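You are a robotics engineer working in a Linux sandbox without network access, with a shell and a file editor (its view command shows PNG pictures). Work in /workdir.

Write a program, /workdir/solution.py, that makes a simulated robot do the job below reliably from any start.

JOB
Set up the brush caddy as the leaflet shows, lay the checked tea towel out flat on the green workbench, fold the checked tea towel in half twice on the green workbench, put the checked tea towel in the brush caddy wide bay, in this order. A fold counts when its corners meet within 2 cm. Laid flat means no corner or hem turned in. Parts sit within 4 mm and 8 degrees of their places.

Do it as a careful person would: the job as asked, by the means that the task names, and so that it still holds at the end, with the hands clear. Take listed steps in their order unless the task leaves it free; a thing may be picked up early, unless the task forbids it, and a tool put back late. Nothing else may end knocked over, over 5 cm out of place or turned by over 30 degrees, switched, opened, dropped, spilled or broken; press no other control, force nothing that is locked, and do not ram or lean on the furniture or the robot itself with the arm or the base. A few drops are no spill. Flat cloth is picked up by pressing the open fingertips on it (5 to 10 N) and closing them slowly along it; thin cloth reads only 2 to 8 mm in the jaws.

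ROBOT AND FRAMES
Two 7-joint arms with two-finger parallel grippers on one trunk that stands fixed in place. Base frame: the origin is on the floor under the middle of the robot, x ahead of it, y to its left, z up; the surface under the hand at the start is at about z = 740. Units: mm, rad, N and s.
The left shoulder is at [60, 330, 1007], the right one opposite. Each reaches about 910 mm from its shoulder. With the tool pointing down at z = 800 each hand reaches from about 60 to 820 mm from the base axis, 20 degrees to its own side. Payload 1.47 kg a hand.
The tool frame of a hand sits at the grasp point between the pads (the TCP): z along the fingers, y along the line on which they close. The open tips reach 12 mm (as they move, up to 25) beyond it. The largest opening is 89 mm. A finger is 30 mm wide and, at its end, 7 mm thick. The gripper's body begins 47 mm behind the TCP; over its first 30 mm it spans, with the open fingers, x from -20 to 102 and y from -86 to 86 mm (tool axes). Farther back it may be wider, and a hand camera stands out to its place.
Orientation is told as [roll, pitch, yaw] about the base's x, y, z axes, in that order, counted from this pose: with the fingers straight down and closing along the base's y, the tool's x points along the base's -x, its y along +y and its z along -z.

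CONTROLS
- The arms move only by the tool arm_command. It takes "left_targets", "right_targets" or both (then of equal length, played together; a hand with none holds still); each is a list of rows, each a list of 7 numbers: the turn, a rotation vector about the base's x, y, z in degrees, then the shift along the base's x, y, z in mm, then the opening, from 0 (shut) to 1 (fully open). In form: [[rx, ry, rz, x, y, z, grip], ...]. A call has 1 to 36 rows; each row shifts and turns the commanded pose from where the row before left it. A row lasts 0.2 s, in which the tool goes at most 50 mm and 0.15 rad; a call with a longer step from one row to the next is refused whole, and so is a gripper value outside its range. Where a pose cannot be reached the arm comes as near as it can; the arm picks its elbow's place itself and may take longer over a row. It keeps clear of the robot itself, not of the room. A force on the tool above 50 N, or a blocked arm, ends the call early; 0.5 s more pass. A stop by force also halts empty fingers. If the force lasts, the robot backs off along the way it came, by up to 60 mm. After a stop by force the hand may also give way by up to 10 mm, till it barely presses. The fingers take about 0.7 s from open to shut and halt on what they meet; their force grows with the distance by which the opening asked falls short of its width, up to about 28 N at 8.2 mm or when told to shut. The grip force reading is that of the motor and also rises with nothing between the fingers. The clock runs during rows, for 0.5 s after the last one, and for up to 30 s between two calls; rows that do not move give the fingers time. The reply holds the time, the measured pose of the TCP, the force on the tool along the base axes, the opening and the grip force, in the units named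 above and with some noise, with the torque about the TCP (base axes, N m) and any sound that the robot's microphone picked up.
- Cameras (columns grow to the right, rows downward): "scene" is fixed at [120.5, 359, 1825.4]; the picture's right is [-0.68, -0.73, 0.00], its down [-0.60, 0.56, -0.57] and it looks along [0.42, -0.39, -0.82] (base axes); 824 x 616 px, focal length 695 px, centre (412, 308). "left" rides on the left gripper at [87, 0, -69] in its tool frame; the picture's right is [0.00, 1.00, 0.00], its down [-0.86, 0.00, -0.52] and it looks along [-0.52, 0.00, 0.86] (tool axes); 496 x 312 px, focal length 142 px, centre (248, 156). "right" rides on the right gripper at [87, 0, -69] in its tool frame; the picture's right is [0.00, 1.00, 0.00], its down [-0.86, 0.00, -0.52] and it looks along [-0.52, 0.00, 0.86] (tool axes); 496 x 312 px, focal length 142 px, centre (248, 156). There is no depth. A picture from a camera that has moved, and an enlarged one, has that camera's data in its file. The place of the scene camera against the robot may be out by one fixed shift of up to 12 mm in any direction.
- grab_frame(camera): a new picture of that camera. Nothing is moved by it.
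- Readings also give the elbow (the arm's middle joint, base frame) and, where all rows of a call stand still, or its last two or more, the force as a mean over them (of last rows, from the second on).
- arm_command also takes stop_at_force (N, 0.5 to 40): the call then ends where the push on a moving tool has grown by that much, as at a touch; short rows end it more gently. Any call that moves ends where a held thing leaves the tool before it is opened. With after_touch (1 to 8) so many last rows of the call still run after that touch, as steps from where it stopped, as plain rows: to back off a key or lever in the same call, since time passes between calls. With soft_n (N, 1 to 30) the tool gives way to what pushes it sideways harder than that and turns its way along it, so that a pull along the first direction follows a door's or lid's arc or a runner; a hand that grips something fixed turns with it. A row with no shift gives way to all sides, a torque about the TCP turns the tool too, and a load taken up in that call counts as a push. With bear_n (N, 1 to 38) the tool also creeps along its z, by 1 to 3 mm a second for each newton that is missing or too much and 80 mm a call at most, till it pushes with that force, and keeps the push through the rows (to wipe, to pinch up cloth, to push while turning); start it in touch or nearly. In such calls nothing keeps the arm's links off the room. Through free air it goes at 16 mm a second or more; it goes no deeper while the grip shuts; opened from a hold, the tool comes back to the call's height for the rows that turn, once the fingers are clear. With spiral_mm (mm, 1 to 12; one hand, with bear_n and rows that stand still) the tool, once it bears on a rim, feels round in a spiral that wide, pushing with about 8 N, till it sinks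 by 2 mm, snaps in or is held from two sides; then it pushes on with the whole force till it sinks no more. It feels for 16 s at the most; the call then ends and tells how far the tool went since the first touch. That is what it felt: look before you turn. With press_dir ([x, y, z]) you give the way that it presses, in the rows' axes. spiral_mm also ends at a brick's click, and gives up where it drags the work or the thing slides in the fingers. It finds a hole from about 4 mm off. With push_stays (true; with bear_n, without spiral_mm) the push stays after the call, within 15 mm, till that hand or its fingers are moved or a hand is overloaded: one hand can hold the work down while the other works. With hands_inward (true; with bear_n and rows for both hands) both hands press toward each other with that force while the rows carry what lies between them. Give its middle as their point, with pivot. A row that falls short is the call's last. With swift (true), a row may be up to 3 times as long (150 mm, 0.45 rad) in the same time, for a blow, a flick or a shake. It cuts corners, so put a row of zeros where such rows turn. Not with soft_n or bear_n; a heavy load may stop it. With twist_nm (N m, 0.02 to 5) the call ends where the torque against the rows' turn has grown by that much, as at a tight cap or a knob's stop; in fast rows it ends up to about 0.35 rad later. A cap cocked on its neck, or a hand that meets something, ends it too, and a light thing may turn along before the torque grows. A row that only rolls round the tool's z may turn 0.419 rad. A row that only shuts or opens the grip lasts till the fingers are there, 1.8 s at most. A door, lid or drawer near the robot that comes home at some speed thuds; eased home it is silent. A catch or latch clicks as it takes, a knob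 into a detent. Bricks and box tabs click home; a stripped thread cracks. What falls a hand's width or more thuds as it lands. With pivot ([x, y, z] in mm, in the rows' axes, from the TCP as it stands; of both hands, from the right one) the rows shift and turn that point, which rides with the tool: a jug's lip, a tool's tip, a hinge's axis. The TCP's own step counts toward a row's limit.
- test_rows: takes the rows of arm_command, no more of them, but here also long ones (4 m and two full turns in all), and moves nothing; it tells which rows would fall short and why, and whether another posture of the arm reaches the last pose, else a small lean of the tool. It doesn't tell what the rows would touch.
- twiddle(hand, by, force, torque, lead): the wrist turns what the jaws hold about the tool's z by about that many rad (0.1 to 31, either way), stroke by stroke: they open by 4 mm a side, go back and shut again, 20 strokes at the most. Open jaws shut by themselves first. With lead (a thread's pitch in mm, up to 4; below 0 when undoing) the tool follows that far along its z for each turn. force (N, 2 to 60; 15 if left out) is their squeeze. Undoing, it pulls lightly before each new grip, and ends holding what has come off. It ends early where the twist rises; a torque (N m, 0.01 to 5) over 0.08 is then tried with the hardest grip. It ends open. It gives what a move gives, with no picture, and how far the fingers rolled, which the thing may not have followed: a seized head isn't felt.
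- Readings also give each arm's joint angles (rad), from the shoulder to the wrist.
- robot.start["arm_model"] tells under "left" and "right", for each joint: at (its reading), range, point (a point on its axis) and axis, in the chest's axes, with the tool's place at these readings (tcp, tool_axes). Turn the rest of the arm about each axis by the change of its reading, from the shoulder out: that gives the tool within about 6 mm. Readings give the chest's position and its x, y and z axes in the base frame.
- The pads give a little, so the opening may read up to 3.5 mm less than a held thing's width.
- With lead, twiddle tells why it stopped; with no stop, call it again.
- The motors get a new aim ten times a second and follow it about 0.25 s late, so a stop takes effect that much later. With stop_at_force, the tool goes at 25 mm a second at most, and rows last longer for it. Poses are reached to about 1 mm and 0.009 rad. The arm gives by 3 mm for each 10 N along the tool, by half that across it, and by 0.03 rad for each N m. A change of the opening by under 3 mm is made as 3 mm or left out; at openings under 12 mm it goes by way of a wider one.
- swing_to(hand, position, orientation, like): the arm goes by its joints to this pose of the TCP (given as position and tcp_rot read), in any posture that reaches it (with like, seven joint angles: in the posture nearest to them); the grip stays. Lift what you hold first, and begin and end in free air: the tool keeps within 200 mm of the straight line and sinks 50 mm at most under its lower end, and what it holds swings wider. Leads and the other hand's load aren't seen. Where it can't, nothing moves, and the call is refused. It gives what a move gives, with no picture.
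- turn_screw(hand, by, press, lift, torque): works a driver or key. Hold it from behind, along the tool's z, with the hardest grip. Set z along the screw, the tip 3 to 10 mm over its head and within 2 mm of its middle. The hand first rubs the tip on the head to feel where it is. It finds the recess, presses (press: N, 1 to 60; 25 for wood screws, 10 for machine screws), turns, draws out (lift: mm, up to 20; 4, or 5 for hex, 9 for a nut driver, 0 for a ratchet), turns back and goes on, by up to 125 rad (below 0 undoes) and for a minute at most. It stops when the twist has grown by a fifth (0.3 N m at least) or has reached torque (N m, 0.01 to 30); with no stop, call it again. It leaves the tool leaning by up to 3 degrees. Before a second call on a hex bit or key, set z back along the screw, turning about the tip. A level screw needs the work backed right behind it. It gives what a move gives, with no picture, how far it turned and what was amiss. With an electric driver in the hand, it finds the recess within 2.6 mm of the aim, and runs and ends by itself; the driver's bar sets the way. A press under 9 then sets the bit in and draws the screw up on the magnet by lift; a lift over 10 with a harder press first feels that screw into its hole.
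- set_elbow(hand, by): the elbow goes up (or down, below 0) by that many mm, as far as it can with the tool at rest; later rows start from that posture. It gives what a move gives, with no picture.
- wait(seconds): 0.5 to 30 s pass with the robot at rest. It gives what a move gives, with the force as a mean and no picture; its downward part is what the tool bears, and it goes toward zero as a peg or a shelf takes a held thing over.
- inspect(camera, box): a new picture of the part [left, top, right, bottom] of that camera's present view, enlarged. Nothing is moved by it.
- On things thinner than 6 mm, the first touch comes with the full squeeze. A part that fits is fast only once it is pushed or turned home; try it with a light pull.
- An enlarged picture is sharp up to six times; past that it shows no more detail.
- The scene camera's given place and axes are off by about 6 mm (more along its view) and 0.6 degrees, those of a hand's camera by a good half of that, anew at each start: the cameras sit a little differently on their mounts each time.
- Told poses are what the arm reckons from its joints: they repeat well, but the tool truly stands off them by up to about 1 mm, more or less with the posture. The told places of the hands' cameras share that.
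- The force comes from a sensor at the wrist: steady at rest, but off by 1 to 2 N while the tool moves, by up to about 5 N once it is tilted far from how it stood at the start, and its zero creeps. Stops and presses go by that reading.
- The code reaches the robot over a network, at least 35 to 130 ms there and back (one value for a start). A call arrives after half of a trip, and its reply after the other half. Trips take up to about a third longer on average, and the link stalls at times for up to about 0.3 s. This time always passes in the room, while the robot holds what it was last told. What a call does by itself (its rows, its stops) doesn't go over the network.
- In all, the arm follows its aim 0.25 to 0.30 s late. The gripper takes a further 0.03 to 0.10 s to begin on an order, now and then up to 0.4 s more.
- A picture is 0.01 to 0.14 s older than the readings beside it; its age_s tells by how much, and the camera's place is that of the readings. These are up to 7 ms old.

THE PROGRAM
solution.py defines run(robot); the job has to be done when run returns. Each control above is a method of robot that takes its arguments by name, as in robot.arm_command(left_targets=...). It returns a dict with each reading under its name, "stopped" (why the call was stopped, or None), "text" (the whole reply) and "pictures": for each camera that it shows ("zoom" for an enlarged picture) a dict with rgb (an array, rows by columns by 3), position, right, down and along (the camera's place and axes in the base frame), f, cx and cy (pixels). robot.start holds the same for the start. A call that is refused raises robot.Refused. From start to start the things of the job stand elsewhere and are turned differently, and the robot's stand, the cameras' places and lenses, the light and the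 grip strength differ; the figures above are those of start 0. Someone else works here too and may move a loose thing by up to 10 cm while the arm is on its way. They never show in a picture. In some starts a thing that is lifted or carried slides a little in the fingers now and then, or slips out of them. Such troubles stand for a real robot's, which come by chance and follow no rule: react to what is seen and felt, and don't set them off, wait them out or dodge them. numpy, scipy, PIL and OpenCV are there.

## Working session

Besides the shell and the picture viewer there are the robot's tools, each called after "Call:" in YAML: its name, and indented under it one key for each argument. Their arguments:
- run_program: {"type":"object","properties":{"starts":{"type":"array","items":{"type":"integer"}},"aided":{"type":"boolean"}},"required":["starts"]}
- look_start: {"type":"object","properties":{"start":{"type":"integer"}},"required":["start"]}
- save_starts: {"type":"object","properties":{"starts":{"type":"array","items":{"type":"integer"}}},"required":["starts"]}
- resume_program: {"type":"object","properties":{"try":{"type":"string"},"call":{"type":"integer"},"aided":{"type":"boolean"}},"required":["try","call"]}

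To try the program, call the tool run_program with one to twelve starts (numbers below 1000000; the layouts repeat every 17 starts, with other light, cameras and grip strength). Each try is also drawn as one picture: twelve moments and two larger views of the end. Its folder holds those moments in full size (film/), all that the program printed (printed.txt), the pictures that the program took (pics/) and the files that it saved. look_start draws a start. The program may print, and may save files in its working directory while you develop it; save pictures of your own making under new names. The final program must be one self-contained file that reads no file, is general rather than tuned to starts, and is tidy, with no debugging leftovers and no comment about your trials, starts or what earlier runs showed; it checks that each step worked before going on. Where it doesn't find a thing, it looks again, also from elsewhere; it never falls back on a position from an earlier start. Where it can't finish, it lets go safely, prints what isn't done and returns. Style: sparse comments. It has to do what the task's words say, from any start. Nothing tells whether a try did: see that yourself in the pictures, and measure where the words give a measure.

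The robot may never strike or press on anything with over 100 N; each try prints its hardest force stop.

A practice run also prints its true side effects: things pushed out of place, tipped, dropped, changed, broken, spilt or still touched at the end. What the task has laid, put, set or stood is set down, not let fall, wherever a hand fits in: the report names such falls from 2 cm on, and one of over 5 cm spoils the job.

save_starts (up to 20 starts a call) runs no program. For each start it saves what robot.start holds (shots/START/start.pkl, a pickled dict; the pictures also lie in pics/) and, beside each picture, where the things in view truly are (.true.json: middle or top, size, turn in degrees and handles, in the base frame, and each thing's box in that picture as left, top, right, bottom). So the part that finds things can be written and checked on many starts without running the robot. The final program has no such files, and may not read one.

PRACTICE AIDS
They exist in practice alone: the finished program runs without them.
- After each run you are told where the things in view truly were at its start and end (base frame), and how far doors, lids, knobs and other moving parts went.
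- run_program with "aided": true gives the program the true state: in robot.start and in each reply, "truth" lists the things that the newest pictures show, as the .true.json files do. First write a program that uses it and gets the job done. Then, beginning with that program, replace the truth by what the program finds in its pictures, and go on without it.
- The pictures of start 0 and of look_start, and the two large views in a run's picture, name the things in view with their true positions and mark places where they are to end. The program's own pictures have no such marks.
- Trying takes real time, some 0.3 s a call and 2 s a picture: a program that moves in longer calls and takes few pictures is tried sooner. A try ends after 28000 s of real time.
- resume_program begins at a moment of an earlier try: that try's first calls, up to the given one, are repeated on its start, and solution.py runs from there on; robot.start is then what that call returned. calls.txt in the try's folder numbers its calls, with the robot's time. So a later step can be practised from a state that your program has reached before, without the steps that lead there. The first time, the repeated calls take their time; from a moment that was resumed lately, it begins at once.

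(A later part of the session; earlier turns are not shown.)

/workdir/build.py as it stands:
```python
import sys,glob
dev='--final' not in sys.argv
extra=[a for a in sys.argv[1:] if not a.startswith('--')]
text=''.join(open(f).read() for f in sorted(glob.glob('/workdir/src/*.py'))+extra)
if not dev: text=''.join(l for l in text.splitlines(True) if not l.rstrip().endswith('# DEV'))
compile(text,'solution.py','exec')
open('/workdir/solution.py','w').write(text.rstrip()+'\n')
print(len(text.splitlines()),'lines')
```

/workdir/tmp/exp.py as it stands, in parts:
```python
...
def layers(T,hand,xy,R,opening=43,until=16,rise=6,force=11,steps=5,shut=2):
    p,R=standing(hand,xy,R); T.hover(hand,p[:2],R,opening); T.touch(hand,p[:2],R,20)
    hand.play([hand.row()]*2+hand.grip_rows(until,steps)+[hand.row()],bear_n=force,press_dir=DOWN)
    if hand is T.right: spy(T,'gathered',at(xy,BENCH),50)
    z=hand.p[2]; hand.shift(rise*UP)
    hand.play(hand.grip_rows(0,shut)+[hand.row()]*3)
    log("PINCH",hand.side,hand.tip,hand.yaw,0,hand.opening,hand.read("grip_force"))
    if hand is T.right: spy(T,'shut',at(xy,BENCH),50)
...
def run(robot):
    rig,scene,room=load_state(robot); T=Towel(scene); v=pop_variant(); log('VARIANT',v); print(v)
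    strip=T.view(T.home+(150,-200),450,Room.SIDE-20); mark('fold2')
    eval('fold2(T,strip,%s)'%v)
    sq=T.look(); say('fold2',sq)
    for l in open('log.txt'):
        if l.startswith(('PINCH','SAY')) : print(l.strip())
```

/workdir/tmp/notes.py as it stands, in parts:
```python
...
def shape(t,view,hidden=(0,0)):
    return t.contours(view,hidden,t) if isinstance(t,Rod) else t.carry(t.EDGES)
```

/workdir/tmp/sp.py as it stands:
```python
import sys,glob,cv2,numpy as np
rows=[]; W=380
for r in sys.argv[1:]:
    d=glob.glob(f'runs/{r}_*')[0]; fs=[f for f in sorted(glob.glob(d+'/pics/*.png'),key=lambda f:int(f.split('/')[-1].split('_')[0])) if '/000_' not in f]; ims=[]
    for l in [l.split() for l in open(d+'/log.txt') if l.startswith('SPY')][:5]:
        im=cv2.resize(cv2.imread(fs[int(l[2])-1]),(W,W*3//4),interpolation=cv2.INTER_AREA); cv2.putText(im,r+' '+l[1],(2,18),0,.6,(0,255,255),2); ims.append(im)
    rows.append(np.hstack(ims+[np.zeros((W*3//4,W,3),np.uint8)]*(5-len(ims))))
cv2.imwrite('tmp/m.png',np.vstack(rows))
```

```bash
cd /workdir && cat > tmp/queue.txt <<'EOF'
L=dict(opening=57,until=20,steps=6),R=dict(opening=57,until=20,steps=6),off=(5,3)
L=dict(opening=57,until=20,steps=6),R=dict(opening=57,until=20,steps=6)
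EOF
sed -i 's/hand.play(hand.grip_rows(0,shut)+\[hand.row()\]\*3)/hand.play(hand.grip_rows(0,shut)+[hand.row()]*5)/' tmp/exp.py; python3 build.py && cat tmp/exp.py >> solution.py; sed -n 1,241p src/20_motion.py
```

```text
2611 lines
# ---------------------------------------------------------------- motion

class Hand:
    """One arm with its gripper and camera."""

    def __init__(self, rig, side):
        self.rig, self.side = rig, side
        self.chain = Chain(rig.reply, side)
        self.grip = FULL_OPENING if self.opening > 85 else self.opening
        self.grip = 0.0 if self.read("grip_force") > 15 else self.grip  # DEV
        self.lens = Lens()

    def read(self, name):
        return self.rig.reply[f"{self.side}_{name}"]

    @property
    def p(self):
        return np.array(self.read("position"), float)

    @property
    def R(self):
        return Rotation.from_euler("xyz", self.read("tcp_rot")).as_matrix() @ TOOL_DOWN

    @property
    def tip(self):
        return self.p + TIP * self.R[:, 2]

    @property
    def yaw(self):
        return split_pose(self.R)[1]

    @property
    def q(self):
        return np.array(self.read("joint angles"), float)

    @property
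    def opening(self):
        return float(self.read("opening"))

    @property
    def force(self):
        return np.array(self.rig.reply.get(f"{self.side}_mean force", self.read("wrist_force")), float)

    @property
    def moment(self):
        return np.array(self.read("moment"), float)

    def bearing(self, p):
        return heading(np.asarray(p)[:2] - self.chain.shoulder[:2])

    def reaches(self, p, R):
        return self.chain.solve(np.asarray(p, float), R) is not None

    def forearm_gap(self, p, R, blocks):
        joints = self.chain.forward(self.chain.solve(p, R))[2]
        return clearance(np.linspace(joints[3], joints[5], 12), blocks)

    def leaning(self, p, R, pivot, rise=0.0):
        """The pose leant about a pivot just enough to reach it, and that much higher; unchanged if no lean helps."""
        axis = at(-perp(direction(self.bearing(pivot))), 0)
        far = norm(pivot[:2] - self.chain.shoulder[:2]) > 450
        for angle in range(0, 67, 3) if far else range(0, -43, -3):
            lean = turn(axis, angle)
            pose = pivot + lean @ (p - pivot), lean @ R
            if self.reaches(*pose) and (not rise or self.reaches(pose[0] + rise * UP, pose[1])):
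                return pose
        return p, R

    def pose(self, p, yaw, rise=0.0):
        """A pose at p with the fingers down, as nearly as the arm's reach allows."""
        p = np.asarray(p, float)
        return self.leaning(p, tool(yaw), p, rise)

    def tip_pose(self, tip, R, rise=0.0):
        """The pose that has the fingertips at a place, leant as far as the arm's reach needs."""
        return self.leaning(tip - TIP * R[:, 2], R, tip, rise)

    def allows(self, p, yaw):
        """The yaw nearest to the one given that the wrist can take at p."""
        off = wrap(yaw - self.bearing(p))
        return yaw - off + np.copysign(max(abs(off), 24), off)

    def leg(self, start, end, q, speed, spin):
        """Poses along a straight line, turning the way round that the wrist allows."""
        (p0, R0), (p1, R1) = start, end
        (lean0, yaw0), (lean1, yaw1) = split_pose(R0), split_pose(R1)
        short = wrap(yaw1 - yaw0)
        best = None
        for swing in (short, short - np.copysign(360, short)):
            angle = abs(swing) + np.degrees(norm(lean1 - lean0))
            n = max(1, int(np.ceil(max(norm(p1 - p0) / speed, angle / spin) - 1e-6)))
            poses = [(p0 + (p1 - p0) * s, join_pose(lean0 + (lean1 - lean0) * s, yaw0 + swing * s))
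                     for s in np.arange(1, n + 1) / n]
            now, slack = q, 1.0
            for pose in poses:
                after = self.chain.track(now, *pose)
                now = now if after is None else after
                slack = min(slack, np.pi - 0.09 - np.abs(now[[4, 6]]).max())
            if best is None or slack > max(best[0] + 0.05, -0.02):
                best = slack, poses, now
            if slack > -0.02:
                break
        return best[1], best[2]

    def path(self, *stops, speed=45.0, spin=8.0):
        """The poses, row by row, through the stops: points, or (point, orientation) pairs."""
        poses, q = [(self.p, self.R)], self.chain.posture(self.p, self.R)
        if q is None:
            q = self.q
        q[6] = self.q[6] + wrap(q[6] - self.q[6], 2 * np.pi)
        for stop in stops:
            p, R = stop if isinstance(stop, tuple) else (stop, poses[-1][1])
            more, q = self.leg(poses[-1], (np.asarray(p, float), R), q, speed, spin)
            poses += more
        return poses

    def rows(self, *stops, speed=45.0, spin=8.0, grip=None):
        if grip is not None:
            self.grip = grip
        poses = self.path(*stops, speed=speed, spin=spin)
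        return [self.row(b[0] - a[0], np.degrees(rotvec(b[1] @ a[1].T))) for a, b in zip(poses, poses[1:])]

    def row(self, shift=(0, 0, 0), spin=(0, 0, 0)):
        return [*map(float, spin), *map(float, shift), float(np.clip(self.grip / FULL_OPENING, 0, 1))]

    def play(self, rows, **options):
        return self.rig.play({self: rows}, **options)

    def move(self, *stops, speed=45.0, spin=8.0, grip=None, **options):
        return self.play(self.rows(*stops, speed=speed, spin=spin, grip=grip), **options)

    def travel(self, p, R):
        """Goes to a pose in free air, by a swing of the whole arm where straight rows will not do."""
        self.move((p, R))
        if abs(self.q[2]) > 0.6:
            self.raise_elbow()
        if not self.is_at(p, R):
            self.move((p, R))
        if not self.is_at(p, R):
            self.move(self.leaning(at(self.p, max(self.p[2], BENCH + 280)), self.R, self.p))
            self.swing(*self.leaning(at(p, max(p[2], BENCH + 280)), R, p))
            self.move((p, R))
        if not self.is_at(p, R):
            raise Failed(f"the {self.side} hand did not get to its place")

    def raise_elbow(self):
        try:
            self.rig.reply = self.rig.robot.set_elbow(hand=self.side, by=200)
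        except self.rig.robot.Refused as e:
            log("elbow refused", e)  # DEV
            return
        log_reply(self.rig.reply, {self: []}, {"elbow": self.q.tolist()})  # DEV

    def is_at(self, p, R):
        return norm(self.p - p) < 5 and norm(rotvec(R @ self.R.T)) < 0.06

    def swing(self, p, R, swivel=0.0):
        """Goes through free air into the elbow-up posture for a pose."""
        like = self.chain.solve(p, R, swivel)
        like = self.chain.solve(p, R) if like is None else like
        if like is None:
            return False
        try:
            self.rig.reply = self.rig.robot.swing_to(
                hand=self.side, position=[float(x) for x in p], like=[float(x) for x in like],
                orientation=[float(x) for x in Rotation.from_matrix(R @ TOOL_DOWN).as_euler("xyz")])
        except self.rig.robot.Refused as e:
            log("swing refused", e)  # DEV
            return False
        log_reply(self.rig.reply, {self: []}, {"swing": self.q.tolist()})  # DEV
        return True

    def shift(self, by, speed=45.0, **options):
        n = max(1, int(np.ceil(norm(by) / speed)))
        return self.play([self.row(np.asarray(by, float) / n)] * n, **options)

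    def grip_rows(self, opening, steps=1):
        rows = []
        for self.grip in np.linspace(min(self.grip, self.opening) if opening < self.grip else self.opening,
                                     opening, steps + 1)[1:]:
            rows.append(self.row())
        return rows

    def set_grip(self, opening, steps=1):
        return self.play(self.grip_rows(opening, steps) + [self.row()])

    def picture(self, box=None):
        return self.rig.picture(self.side, box)


class Rig:
    """The robot with its latest readings."""

    def __init__(self, robot):
        self.robot, self.reply = robot, robot.start
        self.left, self.right = Hand(self, "left"), Hand(self, "right")
        self.hands = {"left": self.left, "right": self.right}

    def play(self, rows, **options):
        """Plays the rows of one or both hands; returns why they were cut short, if they were."""
        n = max(len(r) for r in rows.values())
        rows = {hand: r + [hand.row()] * (n - len(r)) for hand, r in rows.items()}
        for i in range(0, n, 36):
            self.reply = self.robot.arm_command(**{f"{h.side}_targets": r[i:i + 36] for h, r in rows.items()}, **options)
            log_reply(self.reply, rows, options)  # DEV
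            if self.reply["stopped"]:
                return self.reply["stopped"]
        return None

    def together(self, *stops, speed=40.0):
        """Takes both hands through stops, each a pair (left, right) of (fingertip place, orientation)."""
        hands = self.left, self.right
        rows, poses, now = {h: [] for h in hands}, [(h.p, h.R) for h in hands], [(h.tip, h.R) for h in hands]
        for stop in stops:
            pieces = int(np.ceil(max(norm(b[0] - a[0]) for a, b in zip(now, stop)) / (3 * speed) + 1e-6))
            for s in np.arange(1, pieces + 1) / pieces:
                goals = [h.tip_pose(a[0] + s * (b[0] - a[0]), cv2.Rodrigues(s * rotvec(b[1] @ a[1].T))[0] @ a[1])
                         for h, a, b in zip(hands, now, stop)]
                log("DUET", [(h.reaches(*g), int(np.degrees(norm(split_pose(g[1])[0])))) for h, g in zip(hands, goals)], (lambda a, b: np.linalg.norm(a[:, None] - b, axis=-1).min())(*[p + gripper(0) @ R.T for p, R in goals]))  # DEV
                steps = [(b[0] - a[0], np.degrees(rotvec(b[1] @ a[1].T))) for a, b in zip(poses, goals)]
                n = int(np.ceil(max(max(norm(shift) / speed, norm(spin) / 7.5, 0.5) for shift, spin in steps)))
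                for hand, (shift, spin) in zip(hands, steps):
                    rows[hand] += [hand.row(shift / n, spin / n)] * n
                poses = goals
            now = stop
        if self.play(rows) or any(norm(h.p - pose[0]) > 15 for h, pose in zip(hands, poses)):
            raise Failed("the hands did not get to their places")

    def wait(self, seconds=0.5):
        self.reply = self.robot.wait(seconds=seconds)

    def picture(self, camera, box=None):
        if box is None:
            reply = self.robot.grab_frame(camera=camera)
        else:
            reply = self.robot.inspect(camera=camera, box=[int(b) for b in box])
        data = reply["pictures"][camera if box is None else "zoom"]
        note_truth(reply, data, camera, self)  # DEV
        return View(data, self.hands[camera].lens if camera in self.hands else None)
```

Call:
resume_program:
  try: "089_start87"
  call: 454
  aided: true

```text
start 87: the program ran to its end; ended at 768 s after 43 calls; force stops 0; side effects: none; picture: runs/099_start87/film.png
truly, at the start (base frame, mm): brush caddy middle [332.0, -84.0, 760.0], turned -94.0 degrees; caddy handle middle [583.0, -126.0, 791.0], turned -88.0 degrees; red tube middle [491.0, -3.0, 783.0], turned -88.0 degrees; red stencil brush middle [546.0, -51.0, 811.0], turned -88.0 degrees; paste stick middle [515.0, -102.0, 787.0], turned -134.0 degrees; yellow tube middle [492.0, -53.0, 783.0], turned -88.0 degrees; yellow stencil brush middle [543.0, 49.0, 811.0], turned -88.0 degrees; paste stick middle [506.0, -157.0, 787.0], turned -88.0 degrees; blue tube middle [647.0, 35.0, 754.0], turned -89.0 degrees; blue stencil brush middle [545.0, -1.0, 811.0], turned -88.0 degrees; paste stick middle [473.0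, -315.0, 781.0], turned -117.0 degrees; checked tea towel middle [397.0, -476.0, 761.0], its own corners [[375.0, -360.0, 741.0], [356.0, -478.0, 741.0], [386.0, -593.0, 741.0], [409.0, -405.0, 761.0]], 20% lying open; green workbench top [598.0, -348.0, 740.0], turned -90.0 degrees; brush caddy wide bay top [336.0, -29.0, 748.0], turned -94.0 degrees; small yellow t-shirt middle [469.0, 387.0, 772.0], its own corners (two of the hem, then the upper outer ends) [[378.0, 357.0, 746.0], [465.0, 349.0, 742.0], [543.0, 316.0, 743.0], [437.0, 482.0, 741.0]], the middle of its top edge [558.0, 433.0, 747.0], 23% lying open; brush board middle [533.0, -76.0, 758.0], turned -88.0 degrees
truly, at the end (base frame, mm): brush caddy middle [332.0, 21.0, 760.0], turned -94.0 degrees; caddy handle middle [329.0, -25.0, 793.0], turned 176.0 degrees; red tube middle [387.0, -58.0, 785.0], turned 47.0 degrees; red stencil brush middle [386.0, -60.0, 827.0], turned -89.0 degrees; paste stick middle [264.0, -99.0, 789.0], turned -150.0 degrees; yellow tube middle [328.0, -55.0, 785.0], turned 1.0 degrees; yellow stencil brush middle [328.0, -54.0, 827.0], turned -118.0 degrees; paste stick middle [324.0, -104.0, 789.0], turned -118.0 degrees; blue tube middle [267.0, -50.0, 785.0], turned -79.0 degrees; blue stencil brush middle [268.0, -50.0, 827.0], turned -104.0 degrees; paste stick middle [383.0, -109.0, 789.0], turned 168.0 degrees; checked tea towel middle [351.0, -400.0, 744.0], its own corners [[264.0, -470.0, 746.0], [278.0, -460.0, 745.0], [297.0, -482.0, 741.0], [294.0, -480.0, 745.0]], 27% lying open; green workbench top [598.0, -348.0, 740.0], turned -90.0 degrees; brush caddy wide bay top [336.0, 76.0, 748.0], turned -94.0 degrees; brush board middle [531.0, 13.0, 758.0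], turned -88.0 degrees
L=dict(opening=57,until=20,steps=6),R=dict(opening=57,until=20,steps=6),off=(5,3)
PINCH left [421.7, -358.5, 750.7] 88.69 0 8.0 21.7
PINCH right [420.5, -441.1, 747.5] 89.02 0 4.4 19.0
SAY fold2 [175.0, 161.0] [159.0, 158.0, 178.0, 148.0] 0.27 [17, 35, 32, 29, 26, 5] [6, 5, 1, 5]
```

```bash
cd /workdir && grep -E "PINCH|SPY" runs/099*/log.txt | cut -c1-220; python3 tmp/sp.py 099; grep -n -B6 -A12 "PINCH right" runs/099*/log.txt | cut -c1-170; cp tmp/m.png tmp/m1.png; python3 - <<'EOF'
import cv2,glob
fs=sorted(glob.glob('/workdir/runs/099*/pics/*.png')); print(fs)
EOF
```

```text
PINCH left [421.7, -358.5, 750.7] 88.69 0 8.0 21.7
SPY gathered 6 [[282, -473, 741], [286, -474, 743], [553, -473, 745], [551, -473, 741]] 0.44 [5, 271, 269, 267, 265, 4] 6.8 19.6
PINCH right [420.5, -441.1, 747.5] 89.02 0 4.4 19.0
SPY shut 7 [[282, -473, 742], [289, -474, 743], [536, -487, 745], [536, -485, 741]] 0.43 [7, 254, 254, 247, 247, 4] 6.8 4.4
SPY quarters 8 [[373, -468, 754], [374, -472, 772], [398, -482, 785], [397, -473, 781]] 0.07 [18, 42, 36, 29, 25, 10] 6.4 4.4
24-   . 735.3 rt45 r 2 [419.9, -445.4, 786.6] y89 l10 j3 0.2 F [-0.7, 0.3, -0.5] g 56.8 0.1  
25-   . 737.1 rt51 r 1 [419.7, -444.9, 766.7] y89 l10 j3 0.2 F [-0.5, -0.1, 1.5] g 56.8 0.0 {'stop_at_force': 2.5} stopped in row 1 (right hand): the force on the tool ch
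26-   . 740.7 rt64 r 9 [422.3, -446.6, 769.5] y89 l10 j3 0.2 F [-1.4, -0.1, 10.1] g 19.6 2.5 {'bear_n': 11, 'press_dir': [0, 0, -1]} 
27-SPY gathered 6 [[282, -473, 741], [286, -474, 743], [553, -473, 745], [551, -473, 741]] 0.44 [5, 271, 269, 267, 265, 4] 6.8 19.6
28-   . 741.7 rt70 r 1 [420.6, -445.8, 770.2] y89 l10 j3 0.2 F [-1.1, -0.1, 0.8] g 18.8 0.0  
29-   . 744.1 rt81 r 7 [420.3, -445.3, 770.6] y89 l10 j3 0.2 F [0.1, 0.9, 2.2] g 4.4 19.0  
30:PINCH right [420.5, -441.1, 747.5] 89.02 0 4.4 19.0
31-SPY shut 7 [[282, -473, 742], [289, -474, 743], [536, -487, 745], [536, -485, 741]] 0.43 [7, 254, 254, 247, 247, 4] 6.8 4.4
32-DUET [(True, 30), (True, 10)] 11.47
33-DUET [(True, 29), (True, 10)] 18.22
34-   . 746.0 rt91 l 5 [392.0, -338.7, 926.4] y90 l30 j3 0.2 F [-0.3, -0.5, 0.9] g 6.4 17.0  
35-   . 746.0 rt91 r 5 [391.3, -438.0, 927.2] y90 l10 j3 0.2 F [-0.8, 0.5, -0.7] g 4.4 18.6  
36-SPY quarters 8 [[373, -468, 754], [374, -472, 772], [398, -482, 785], [397, -473, 781]] 0.07 [18, 42, 36, 29, 25, 10] 6.4 4.4
37-DUET [(True, 33), (True, 18)] 18.01
38-DUET [(True, 41), (True, 31)] 18.22
39-DUET [(True, 49), (True, 42)] 18.22
40-   . 748.4 rt103 l 8 [192.3, -337.7, 919.5] y102 l50 j3 0.6 F [0.5, -0.9, -0.5] g 6.4 17.3  
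41-   . 748.4 rt103 r 8 [194.8, -439.5, 922.8] y86 l42 j3 0.2 F [-0.7, 0.5, -0.2] g 4.0 19.8  
42-DUET [(True, 49), (True, 42)] 18.74
['/workdir/runs/099_start87/pics/506_zoom.png', '/workdir/runs/099_start87/pics/507_zoom.png', '/workdir/runs/099_start87/pics/508_zoom.png', '/workdir/runs/099_start87/pics/509_zoom.png', '/workdir/runs/099_start87/pics/527_scene.png', '/workdir/runs/099_start87/pics/528_zoom.png', '/workdir/runs/099_start87/pics/531_zoom.png', '/workdir/runs/099_start87/pics/533_zoom.png', '/workdir/runs/099_start87/pics/544_zoom.png', '/workdir/runs/099_start87/pics/545_zoom.png', '/workdir/runs/099_start87/pics/546_zoom.png', '/workdir/runs/099_start87/pics/547_zoom.png']
```

View /workdir/tmp/m.png

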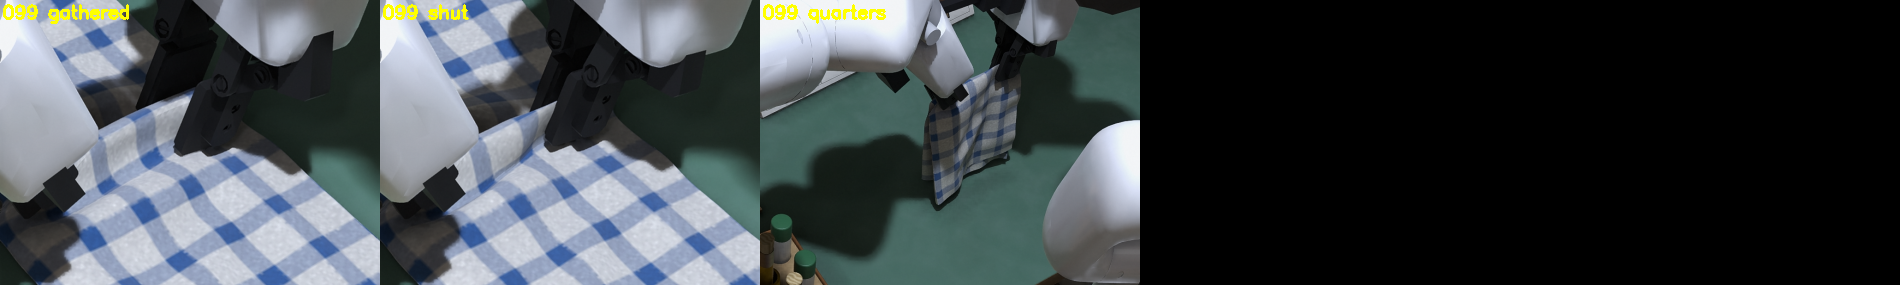

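```bash
cd /workdir && cat > tmp/queue.txt <<'EOF'
L=dict(opening=55,until=17,steps=6,rise=11),R=dict(opening=55,until=17,steps=6,rise=11),off=(5,3),up=4
L=dict(opening=55,until=17,steps=6,rise=11),R=dict(opening=55,until=17,steps=6,rise=11),up=4
EOF
cat >> tmp/exp.py <<'EOF'
EOF
sed -i "s/if l.startswith(('PINCH','SAY'))/if l.startswith(('PINCH','SAY','SPY'))/" tmp/exp.py; python3 build.py && cat tmp/exp.py >> solution.py
```

```text
2611 lines
```

Call:
resume_program:
  try: "089_start87"
  call: 454
  aided: true

```text
start 87: the program ran to its end; ended at 773 s after 43 calls; force stops 0; side effects: none; picture: runs/100_start87/film.png
truly, at the start (base frame, mm): brush caddy middle [332.0, -84.0, 760.0], turned -94.0 degrees; caddy handle middle [583.0, -126.0, 791.0], turned -88.0 degrees; red tube middle [491.0, -3.0, 783.0], turned -88.0 degrees; red stencil brush middle [546.0, -51.0, 811.0], turned -88.0 degrees; paste stick middle [515.0, -102.0, 787.0], turned -134.0 degrees; yellow tube middle [492.0, -53.0, 783.0], turned -88.0 degrees; yellow stencil brush middle [543.0, 49.0, 811.0], turned -88.0 degrees; paste stick middle [506.0, -157.0, 787.0], turned -88.0 degrees; blue tube middle [647.0, 35.0, 754.0], turned -89.0 degrees; blue stencil brush middle [545.0, -1.0, 811.0], turned -88.0 degrees; paste stick middle [473.0, -315.0, 781.0], turned -117.0 degrees; checked tea towel middle [397.0, -476.0, 761.0], its own corners [[375.0, -360.0, 741.0], [356.0, -478.0, 741.0], [386.0, -593.0, 741.0], [409.0, -405.0, 761.0]], 20% lying open; green workbench top [598.0, -348.0, 740.0], turned -90.0 degrees; brush caddy wide bay top [336.0, -29.0, 748.0], turned -94.0 degrees; small yellow t-shirt middle [469.0, 387.0, 772.0],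 its own corners (two of the hem, then the upper outer ends) [[378.0, 357.0, 746.0], [465.0, 349.0, 742.0], [543.0, 316.0, 743.0], [437.0, 482.0, 741.0]], the middle of its top edge [558.0, 433.0, 747.0], 23% lying open; brush board middle [533.0, -76.0, 758.0], turned -88.0 degrees
truly, at the end (base frame, mm): brush caddy middle [332.0, 21.0, 760.0], turned -94.0 degrees; caddy handle middle [329.0, -25.0, 793.0], turned 176.0 degrees; red tube middle [387.0, -58.0, 785.0], turned 47.0 degrees; red stencil brush middle [386.0, -60.0, 827.0], turned -89.0 degrees; paste stick middle [264.0, -99.0, 789.0], turned -150.0 degrees; yellow tube middle [328.0, -55.0, 785.0], turned 1.0 degrees; yellow stencil brush middle [328.0, -54.0, 827.0], turned -118.0 degrees; paste stick middle [324.0, -104.0, 789.0], turned -118.0 degrees; blue tube middle [267.0, -50.0, 785.0], turned -79.0 degrees; blue stencil brush middle [268.0, -50.0, 827.0], turned -104.0 degrees; paste stick middle [383.0, -109.0, 789.0], turned 168.0 degrees; checked tea towel middle [349.0, -401.0, 745.0], its own corners [[260.0, -469.0, 747.0], [283.0, -479.0, 745.0], [287.0, -474.0, 741.0], [286.0, -475.0, 743.0]], 28% lying open; green workbench top [598.0, -348.0, 740.0], turned -90.0 degrees; brush caddy wide bay top [336.0, 76.0, 748.0], turned -94.0 degrees; brush board middle [531.0, 13.0, 758.0], turned -88.0 degrees
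L=dict(opening=55,until=17,steps=6,rise=11),R=dict(opening=55,until=17,steps=6,rise=11),off=(5,3),up=4
PINCH left [421.8, -356.0, 751.9] 88.63 0 3.2 9.1
SPY gathered 6 [[281, -479, 742], [287, -479, 743], [555, -472, 746], [555, -474, 741]] 0.44 [6, 274, 274, 268, 268, 5] 3.2 16.4
PINCH right [420.4, -440.7, 752.6] 88.84 0 3.6 28.0
SPY shut 7 [[280, -478, 743], [291, -480, 743], [551, -475, 746], [551, -476, 741]] 0.43 [11, 271, 271, 260, 260, 5] 3.2 3.6
SPY quarters 8 [[385, -462, 751], [385, -468, 769], [407, -469, 772], [405, -465, 770]] 0.08 [19, 31, 28, 22, 20, 5] 3.2 3.6
SAY fold2 [178.0, 156.0] [159.0, 154.0, 181.0, 147.0] 0.28 [25, 28, 27, 8, 5, 2] [7, 5, 1, 3]
```

```bash
cd /workdir && grep -E "TOWEL" runs/100*/log.txt | cut -c1-220; python3 - <<'EOF'
import cv2,glob,numpy as np
d=glob.glob('/workdir/runs/100_*')[0]
fs=sorted(glob.glob(d+'/pics/*.png')); 
ims=[cv2.resize(cv2.imread(f),(640,480)) for f in fs[5:8]]
t=[cv2.imread(f) for f in sorted(glob.glob(d+'/top*.png'))]
t=[cv2.resize(x,(960,int(960*x.shape[0]/x.shape[1])))[:720] for x in t]
cv2.imwrite('tmp/m.png',np.vstack([np.hstack(ims),np.hstack(t)]))
EOF
```

```text
TOWEL [[254, -467, 741], [258, -469, 743], [574, -475, 745], [572, -474, 741]] 0.5 749.0 [5.0, 316.0, 5.0, 318.0]
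TOWEL [[260, -469, 747], [283, -479, 745], [287, -474, 741], [286, -475, 743]] 0.28 761.0 [25.0, 8.0, 2.0, 27.0]
```

View /workdir/tmp/m.png

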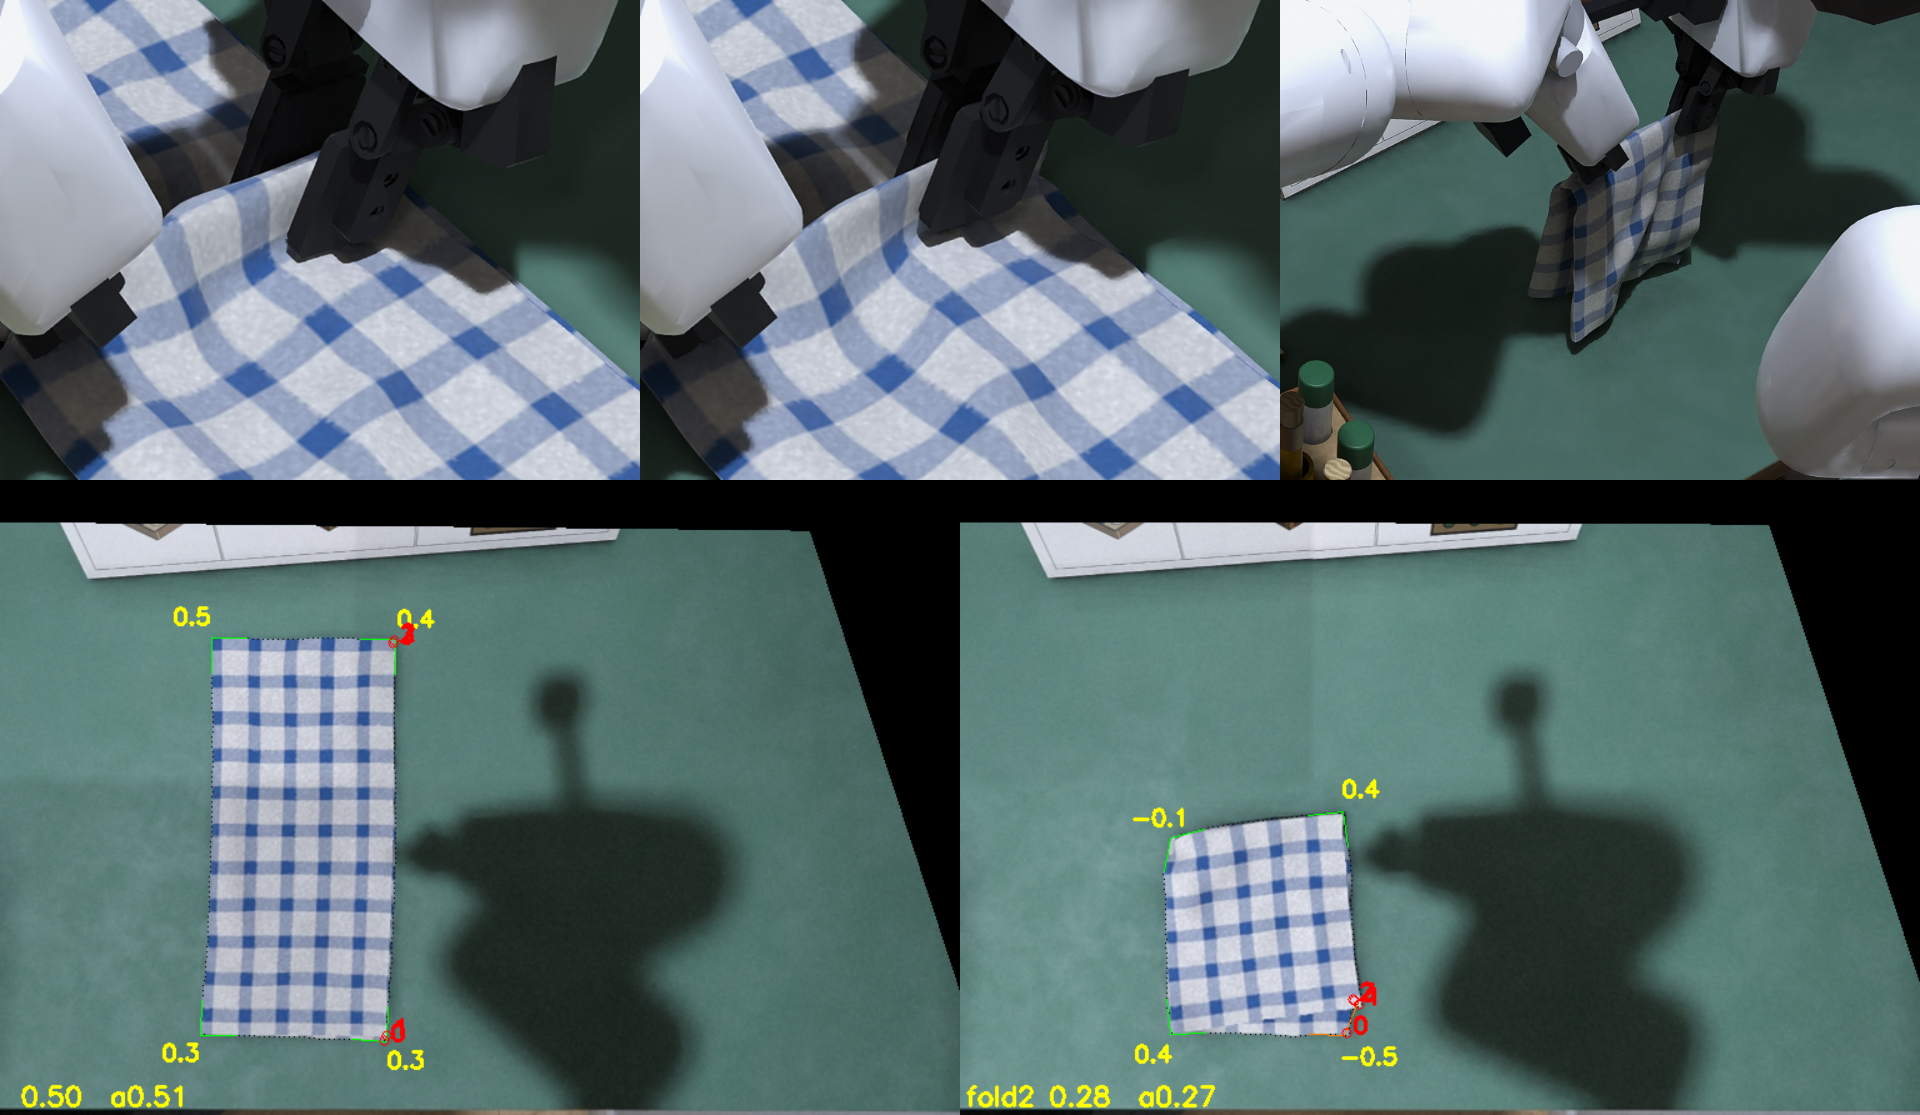

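Call:
resume_program:
  try: "089_start87"
  call: 454
  aided: true

```text
start 87: the program ran to its end; ended at 767 s after 43 calls; force stops 0; side effects: none; picture: runs/101_start87/film.png
truly, at the start (base frame, mm): brush caddy middle [332.0, -84.0, 760.0], turned -94.0 degrees; caddy handle middle [583.0, -126.0, 791.0], turned -88.0 degrees; red tube middle [491.0, -3.0, 783.0], turned -88.0 degrees; red stencil brush middle [546.0, -51.0, 811.0], turned -88.0 degrees; paste stick middle [515.0, -102.0, 787.0], turned -134.0 degrees; yellow tube middle [492.0, -53.0, 783.0], turned -88.0 degrees; yellow stencil brush middle [543.0, 49.0, 811.0], turned -88.0 degrees; paste stick middle [506.0, -157.0, 787.0], turned -88.0 degrees; blue tube middle [647.0, 35.0, 754.0], turned -89.0 degrees; blue stencil brush middle [545.0, -1.0, 811.0], turned -88.0 degrees; paste stick middle [473.0, -315.0, 781.0], turned -117.0 degrees; checked tea towel middle [397.0, -476.0, 761.0], its own corners [[375.0, -360.0, 741.0], [356.0, -478.0, 741.0], [386.0, -593.0, 741.0], [409.0, -405.0, 761.0]], 20% lying open; green workbench top [598.0, -348.0, 740.0], turned -90.0 degrees; brush caddy wide bay top [336.0, -29.0, 748.0], turned -94.0 degrees; small yellow t-shirt middle [469.0, 387.0, 772.0], its own corners (two of the hem, then the upper outer ends) [[378.0, 357.0, 746.0], [465.0, 349.0, 742.0], [543.0, 316.0, 743.0], [437.0, 482.0, 741.0]], the middle of its top edge [558.0, 433.0, 747.0], 23% lying open; brush board middle [533.0, -76.0, 758.0], turned -88.0 degrees
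truly, at the end (base frame, mm): brush caddy middle [332.0, 21.0, 760.0], turned -94.0 degrees; caddy handle middle [329.0, -25.0, 793.0], turned 176.0 degrees; red tube middle [387.0, -58.0, 785.0], turned 47.0 degrees; red stencil brush middle [386.0, -60.0, 827.0], turned -89.0 degrees; paste stick middle [264.0, -99.0, 789.0], turned -150.0 degrees; yellow tube middle [328.0, -55.0, 785.0], turned 1.0 degrees; yellow stencil brush middle [328.0, -54.0, 827.0], turned -118.0 degrees; paste stick middle [324.0, -104.0, 789.0], turned -118.0 degrees; blue tube middle [267.0, -50.0, 785.0], turned -79.0 degrees; blue stencil brush middle [268.0, -50.0, 827.0], turned -104.0 degrees; paste stick middle [383.0, -109.0, 789.0], turned 168.0 degrees; checked tea towel middle [355.0, -399.0, 744.0], its own corners [[269.0, -463.0, 743.0], [281.0, -469.0, 744.0], [291.0, -478.0, 741.0], [289.0, -476.0, 745.0]], 27% lying open; green workbench top [598.0, -348.0, 740.0], turned -90.0 degrees; brush caddy wide bay top [336.0, 76.0, 748.0], turned -94.0 degrees; brush board middle [531.0, 13.0, 758.0], turned -88.0 degrees
L=dict(opening=55,until=17,steps=6,rise=11),R=dict(opening=55,until=17,steps=6,rise=11),up=4
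PINCH left [416.3, -356.9, 750.0] 89.02 0 3.6 27.7
SPY gathered 6 [[279, -465, 742], [285, -467, 742], [551, -468, 745], [551, -466, 741]] 0.43 [6, 272, 272, 266, 266, 4] 3.6 16.8
PINCH right [415.2, -443.6, 753.3] 88.94 0 4.0 27.9
SPY shut 7 [[278, -465, 742], [284, -467, 742], [547, -473, 745], [547, -472, 741]] 0.43 [6, 269, 269, 263, 263, 4] 3.6 4.0
SPY quarters 8 [[384, -449, 752], [388, -467, 768], [396, -476, 774], [396, -471, 770]] 0.06 [24, 37, 31, 13, 9, 6] 3.6 4.0
SAY fold2 [170.0, 161.0] [159.0, 161.0, 172.0, 146.0] 0.27 [13, 27, 24, 14, 11, 5] [3, 4, 1, 5]
```

```bash
cd /workdir && cat src/60_towel_seen.py
```

```text
# ---------------------------------------------------------------- seeing the towel

WIDTH, LENGTH = 300.0, 312.0


class Plan:
    """Pictures laid out on a level plane at 1 mm a pixel; rows run along -x and columns along -y."""

    def __init__(self, views, low, high, z):
        self.origin, self.eye = np.array(high, float), views[0].eye
        rows, cols = np.ceil(self.origin - low).astype(int)
        self.xy = self.origin - np.stack(np.mgrid[:rows, :cols], -1)
        points = np.concatenate([self.xy, np.full((rows, cols, 1), z)], -1)
        total, weight = np.zeros((rows, cols, 3), np.float32), np.zeros((rows, cols), np.float32)
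        for view in views:
            uv = view.project(points).astype(np.float32)
            border = np.minimum(uv, np.float32([view.width - 1, view.height - 1]) - uv).min(-1)
            w = np.clip(border / 10, 0, 1)
            total += w[..., None] * cv2.remap(view.rgb, uv[..., 0], uv[..., 1], cv2.INTER_LINEAR)
            weight += w
        self.seen = weight > 0.05
        self.rgb = total / np.maximum(weight, 1e-3)[..., None]

    def sample(self, image, xy):
        index = self.origin - np.asarray(xy, float)
        return ndimage.map_coordinates(image, [index[..., 0], index[..., 1]], order=1, mode="nearest")


def disc(radius):
    return cv2.getStructuringElement(cv2.MORPH_ELLIPSE, (2 * radius + 1,) * 2)


def fit_line(points):
    centre = points.mean(0)
    _, s, vt = np.linalg.svd(points - centre, full_matrices=False)
    along = vt[0] * np.sign(vt[0] @ (points[-1] - points[0]))
    return centre, along, s[1] / np.sqrt(len(points))


def crossing(p, u, q, v):
    return p + u * np.linalg.solve(np.array([u, -v]).T, q - p)[0]


def squared(inward):
    """The hems of a square corner with that bisector, the left one first."""
    return direction(heading(inward) + 45), direction(heading(inward) - 45)


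class Corner:
    def __init__(self, tip, hems, score):
        self.tip, self.hems, self.score = tip, hems, score
        self.inward = unit(hems[0] + hems[1])


class Cloth:
    """The towel as seen from above: its outline and the corners that lie free."""

    def __init__(self, plan, allowed):
        self.plan = plan
        green, self.blue = chroma(cv2.GaussianBlur(plan.rgb, (0, 0), 0.8))
        allowed = allowed & plan.seen
        bench = allowed & (green > 0.6 * np.percentile(green[allowed], 70))
        level, cast = np.median(green[bench]), np.median(self.blue[bench])
        self.grey = np.log(cv2.GaussianBlur(plan.rgb[..., 0], (0, 0), 0.8) + 6)
        checks = self.blue - ndimage.median_filter(self.blue[::4, ::4], 9).repeat(4, 0).repeat(4, 1)[
            :green.shape[0], :green.shape[1]] > 0.22
        mask = allowed & (green < 0.42 * level) & (self.blue > cast - 0.75)
        mask = cv2.morphologyEx(np.uint8(mask), cv2.MORPH_OPEN, disc(2))
        labels, n = ndimage.label(cv2.morphologyEx(mask, cv2.MORPH_CLOSE, disc(2)))
        votes = np.bincount(labels[checks & (ndimage.binary_erosion(mask, iterations=3))], minlength=n + 1)
        votes[0] = 0
        self.found = votes.max() > 150
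        if not self.found:
            return
        self.mask = ndimage.binary_fill_holes(labels == votes.argmax())
        self.share = self.mask.sum() / WIDTH / LENGTH
        self.centre = plan.xy[self.mask].mean(0)
        self.outline = self.trace()
        self.corners = self.find_corners()

    def trace(self):
        """The outline, anticlockwise, a point each millimetre."""
        contour = max(cv2.findContours(np.uint8(self.mask), cv2.RETR_EXTERNAL, cv2.CHAIN_APPROX_NONE)[0], key=len)
        points = ndimage.gaussian_filter1d(self.plan.origin - contour[:, 0, ::-1], 1.5, axis=0, mode="wrap")
        if cv2.contourArea(np.float32(points), True) < 0:
            points = points[::-1]
        points = np.vstack([points, points[:1]])
        run = np.r_[0, np.cumsum(np.linalg.norm(np.diff(points, axis=0), axis=1))]
        steps = np.arange(0, run[-1], 1.0)
        return np.stack([np.interp(steps, run, points[:, 0]), np.interp(steps, run, points[:, 1])], 1)

    def weave(self, tip, hems, size=30):
        """How well the checks near a corner run along its two hems, from -1 to 1."""
        a, b = np.mgrid[3:size + 3, 3:size + 3]
        patch = self.plan.sample(self.grey, tip + a[..., None] * hems[0] + b[..., None] * hems[1])
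        slope = np.gradient(patch, axis=0) + 1j * np.gradient(patch, axis=1)
        return float(np.real(slope ** 4 / (np.abs(slope) ** 2 + 1e-9)).sum() / (np.abs(slope) ** 2).sum())

    def find_corners(self):
        line, n = self.outline, len(self.outline)
        before, after = line - np.roll(line, 12, 0), np.roll(line, -12, 0) - line
        bend = np.degrees(np.arctan2(before[:, 0] * after[:, 1] - before[:, 1] * after[:, 0], (before * after).sum(1)))
        corners = []
        for i in np.flatnonzero((bend > 50) & (bend == ndimage.maximum_filter1d(bend, 25, mode="wrap"))):
            (p, u, e0), (q, v, e1) = (fit_line(line[(i + s * np.arange(4, 30)) % n]) for s in (1, -1))
            angle = np.degrees(np.arccos(u @ v))
            if not 45 < angle < 130:
                continue
            tip = crossing(p, u, q, v)
            score = self.weave(tip, (u, v)) - abs(angle - 90) / 70 - 0.2 * (e0 + e1) - max(0, norm(tip - line[i]) - 3) / 12
            corners.append(Corner(tip if norm(tip - line[i]) < 6 else line[i], (u, v), score))
        return sorted(corners, key=lambda c: -c.score)

    def corner_near(self, xy, within):
        near = [c for c in self.corners if norm(c.tip - xy) < within]
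        return max(near, key=lambda c: c.score - norm(c.tip - xy) / (2 * within)) if near else None

    def point(self, way):
        """The tip that lies farthest that way, and the direction from it into the cloth."""
        tip = self.outline[np.argmax(self.outline @ way)]
        corner = self.corner_near(tip, 12)
        if corner and corner.score > -0.4:
            return corner.tip, corner.inward
        return tip, unit(self.plan.xy[self.mask & (np.linalg.norm(self.plan.xy - tip, axis=-1) < 45)].mean(0) - tip)

    def ends(self):
        """Two ends that lie far apart, true corners if there are such; the left one first."""
        far = self.farthest_from(self.farthest_from(self.centre))
        ends = [c for c in self.corners if c.score > -0.6]
        for way in np.outer([1, -1], unit(far - self.farthest_from(far))):
            tip, inward = self.point(way)
            ends.append(Corner(tip, [inward] * 2, -0.7))
        pair = max(((a, b) for a in ends for b in ends), key=lambda p: norm(p[0].tip - p[1].tip) + 40 * (p[0].score + p[1].score))
        return sorted(pair, key=lambda c: c.tip[0] / 3 - c.tip[1])

    def apex(self, head):
        """Of the two corners at the top of a triangle, the one that is farther from its head."""
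        end = self.farthest_from(head)
        (tip, inward), (other, _) = (self.point(direction(heading(end - head) + angle)) for angle in (68, 57))
        if not 190 < norm(tip - head) < 320:
            raise Failed("no corner came free")
        if norm(other - head) < 325 and norm(other - tip) < 60:
            tip = other
        near = [c for c in self.corners if c.score > -0.4 and norm(c.tip - tip) < 70 and c.inward @ inward > 0.8]
        guess = Corner(tip, squared(unit(head - tip) + unit(end - tip)), 0)
        return max(near + [guess], key=lambda c: norm(c.tip - head) - 8 * (c is guess))

    def box(self):
        """The middle, the long direction (to the left), the length and the width of the rectangle round it."""
        centre, size, angle = cv2.minAreaRect(np.float32(self.outline))
        along = direction(angle + 90 * (size[1] > size[0]))
        return np.array(centre), along * np.sign(along[1]), max(size), min(size)

    def quad(self):
        """The four lines that fit the outline, as their crossings: far left, near left, near right, far right."""
        n = len(self.outline)
        ends = [np.argmax(self.outline @ direction(heading(self.box()[1]) % 90 // 45 * -90 + heading(self.box()[1]) % 90 + a))
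                for a in (45, 135, 225, 315)]
        sides = []
        for a, b in zip(ends, np.roll(ends, -1)):
            length = max((b - a) % n, 10)
            sides.append(fit_line(self.outline[(a + np.arange(length // 10, length - length // 10)) % n])[:2])
        return np.array([crossing(*sides[k - 1], *sides[k]) if abs(sides[k - 1][1] @ sides[k][1]) < 0.9 else self.outline[ends[k]]
                         for k in range(4)])

    def sides(self):
        """The lengths of the left, near, right and far sides of the quad."""
        corners = self.quad()
        return np.linalg.norm(corners - np.roll(corners, -1, 0), axis=1)

    @property
    def axes(self):
        """The directions of the weave: the one that is nearest to ahead, and the one to its left."""
        slope = (np.gradient(self.grey, axis=0) + 1j * np.gradient(self.grey, axis=1))[ndimage.binary_erosion(self.mask, iterations=4)]
        ahead = direction(np.degrees(np.angle((slope ** 4 / (np.abs(slope) ** 2 + 1e-9)).sum())) / 4)
        return ahead, perp(ahead)

    def four(self):
        """The likeliest corners of a towel that lies open: far left, near left, near right, far right."""
        corners = []
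        for angle in heading(self.axes[0]) + np.array([45, 135, 225, 315]):
            way = direction(angle)
            tip, inward = self.point(way)
            near = [c for c in self.corners if c.score > -0.5 and (tip - c.tip) @ way < 35 and c.inward @ way < -0.5
                    and unit(c.tip - self.centre) @ way > 0.9]
            corners.append(near[0] if near else Corner(tip, [inward] * 2, -1.0))
        return corners

    def frame(self):
        """The corners of the rectangle round it that runs along the weave, in the same order."""
        axes = np.array(self.axes)
        (near, right), (far, left) = np.percentile(self.outline @ axes.T, [1, 99], axis=0)
        return np.array([[far, left], [near, left], [near, right], [far, right]]) @ axes

    def bow(self, a, b):
        """How far the outline strays from the straight line, on its way anticlockwise from one corner to another."""
        n = len(self.outline)
        first, last = (np.argmin(np.linalg.norm(self.outline - corner.tip, axis=1)) for corner in (a, b))
        points = self.outline[(first + np.arange((last - first) % n + 1)) % n]
        return np.abs((points - a.tip) @ perp(unit(b.tip - a.tip))).max()

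    def flaws(self):
        """How far each of the four corners, with its hems, is from lying flat; up to 1 is good."""
        corners = self.four()
        bows = [self.bow(corners[k - 1], corners[k]) / 7.5 for k in range(4)]
        return np.array([max(1 - 3 * (corner.score + 0.05), bows[k], bows[k - 3]) for k, corner in enumerate(corners)])

    def is_flat(self, slack):
        sides = self.sides()
        return (self.share >= 0.975 and self.flaws().max() < 1 + 0.1 * slack and sides.min() > 285 - slack
                and max(sides[::2].min(), sides[1::2].min()) > 303 - slack)

    def cleanest_hem(self, favoured):
        """The two corners of a hem that lies free, best one across from what is amiss and that runs the favoured way."""
        amiss, hems = unit(self.frame().mean(0) - self.centre), []
        for a, b in itertools.permutations(self.corners, 2):
            along, length = unit(b.tip - a.tip), norm(b.tip - a.tip)
            if 225 < length < 335 and self.bow(a, b) < 35:
                sides = (a, a.hems[0] @ along, (along, perp(along))), (b, -b.hems[1] @ along, (perp(along), -along))
                pair = [c if c.score > -0.35 and fit > 0.85 else Corner(c.tip, square, min(c.score, -0.6)) for c, fit, square in sides]
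                worse, better = sorted(c.score for c in pair)
                if worse > -0.35 or (worse > -1.5 and better > -0.1):
                    clean = worse + better - self.bow(a, b) / 50 - max(295 - length, 0) / 100
                    hems.append((clean + 0.25 * perp(along) @ amiss + along @ favoured, *pair))
        return max(hems, key=lambda hem: hem[0])[1:] if hems else None

    def farthest_from(self, xy):
        return self.outline[np.argmax(np.linalg.norm(self.outline - xy, axis=1))]
```

```bash
cd /workdir && python3 - <<'EOF'
import cv2,glob,numpy as np
d=glob.glob('/workdir/runs/101_*')[0]
fs=sorted(glob.glob(d+'/pics/*.png')); 
im=cv2.imread(fs[7]); print(im.shape)
h,w=im.shape[:2]
a=cv2.resize(im[int(h*.15):int(h*.85),int(w*.3):int(w*.8)],None,fx=2.0,fy=2.0,interpolation=cv2.INTER_CUBIC)
a=np.uint8(255*(a/255.)**0.6)
t=cv2.imread(sorted(glob.glob(d+'/top*.png'))[-1]); t=cv2.resize(t[200:480,100:380],(a.shape[0],a.shape[0]),interpolation=cv2.INTER_CUBIC)
cv2.imwrite('tmp/m.png',np.hstack([a,t]))
EOF
grep -A14 "PINCH right" runs/101*/log.txt | cut -c1-150 | grep -v DUET
```

```text
(616, 824, 3)
PINCH right [415.2, -443.6, 753.3] 88.94 0 4.0 27.9
SPY shut 7 [[278, -465, 742], [284, -467, 742], [547, -473, 745], [547, -472, 741]] 0.43 [6, 269, 269, 263, 263, 4] 3.6 4.0
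   . 745.3 rt91 l 5 [391.6, -337.8, 925.7] y90 l30 j3 0.2 F [-0.2, -0.8, 0.8] g 3.6 28.0  
   . 745.3 rt91 r 5 [391.6, -441.0, 927.7] y90 l10 j3 0.2 F [-1.0, 0.9, -0.2] g 4.0 27.9  
SPY quarters 8 [[384, -449, 752], [388, -467, 768], [396, -476, 774], [396, -471, 770]] 0.06 [24, 37, 31, 13, 9, 6] 3.6 4.0
   . 747.6 rt104 l 8 [194.3, -338.5, 920.1] y102 l50 j3 0.6 F [0.1, -0.9, -0.3] g 3.6 27.3  
   . 747.6 rt104 r 8 [194.3, -441.1, 922.8] y86 l43 j3 0.2 F [-0.8, 0.5, 0.0] g 4.0 27.9  
   . 750.6 rt116 l 6 [191.6, -337.3, 815.2] y102 l50 j3 0.6 F [0.0, -0.7, -0.7] g 3.6 27.2  
```

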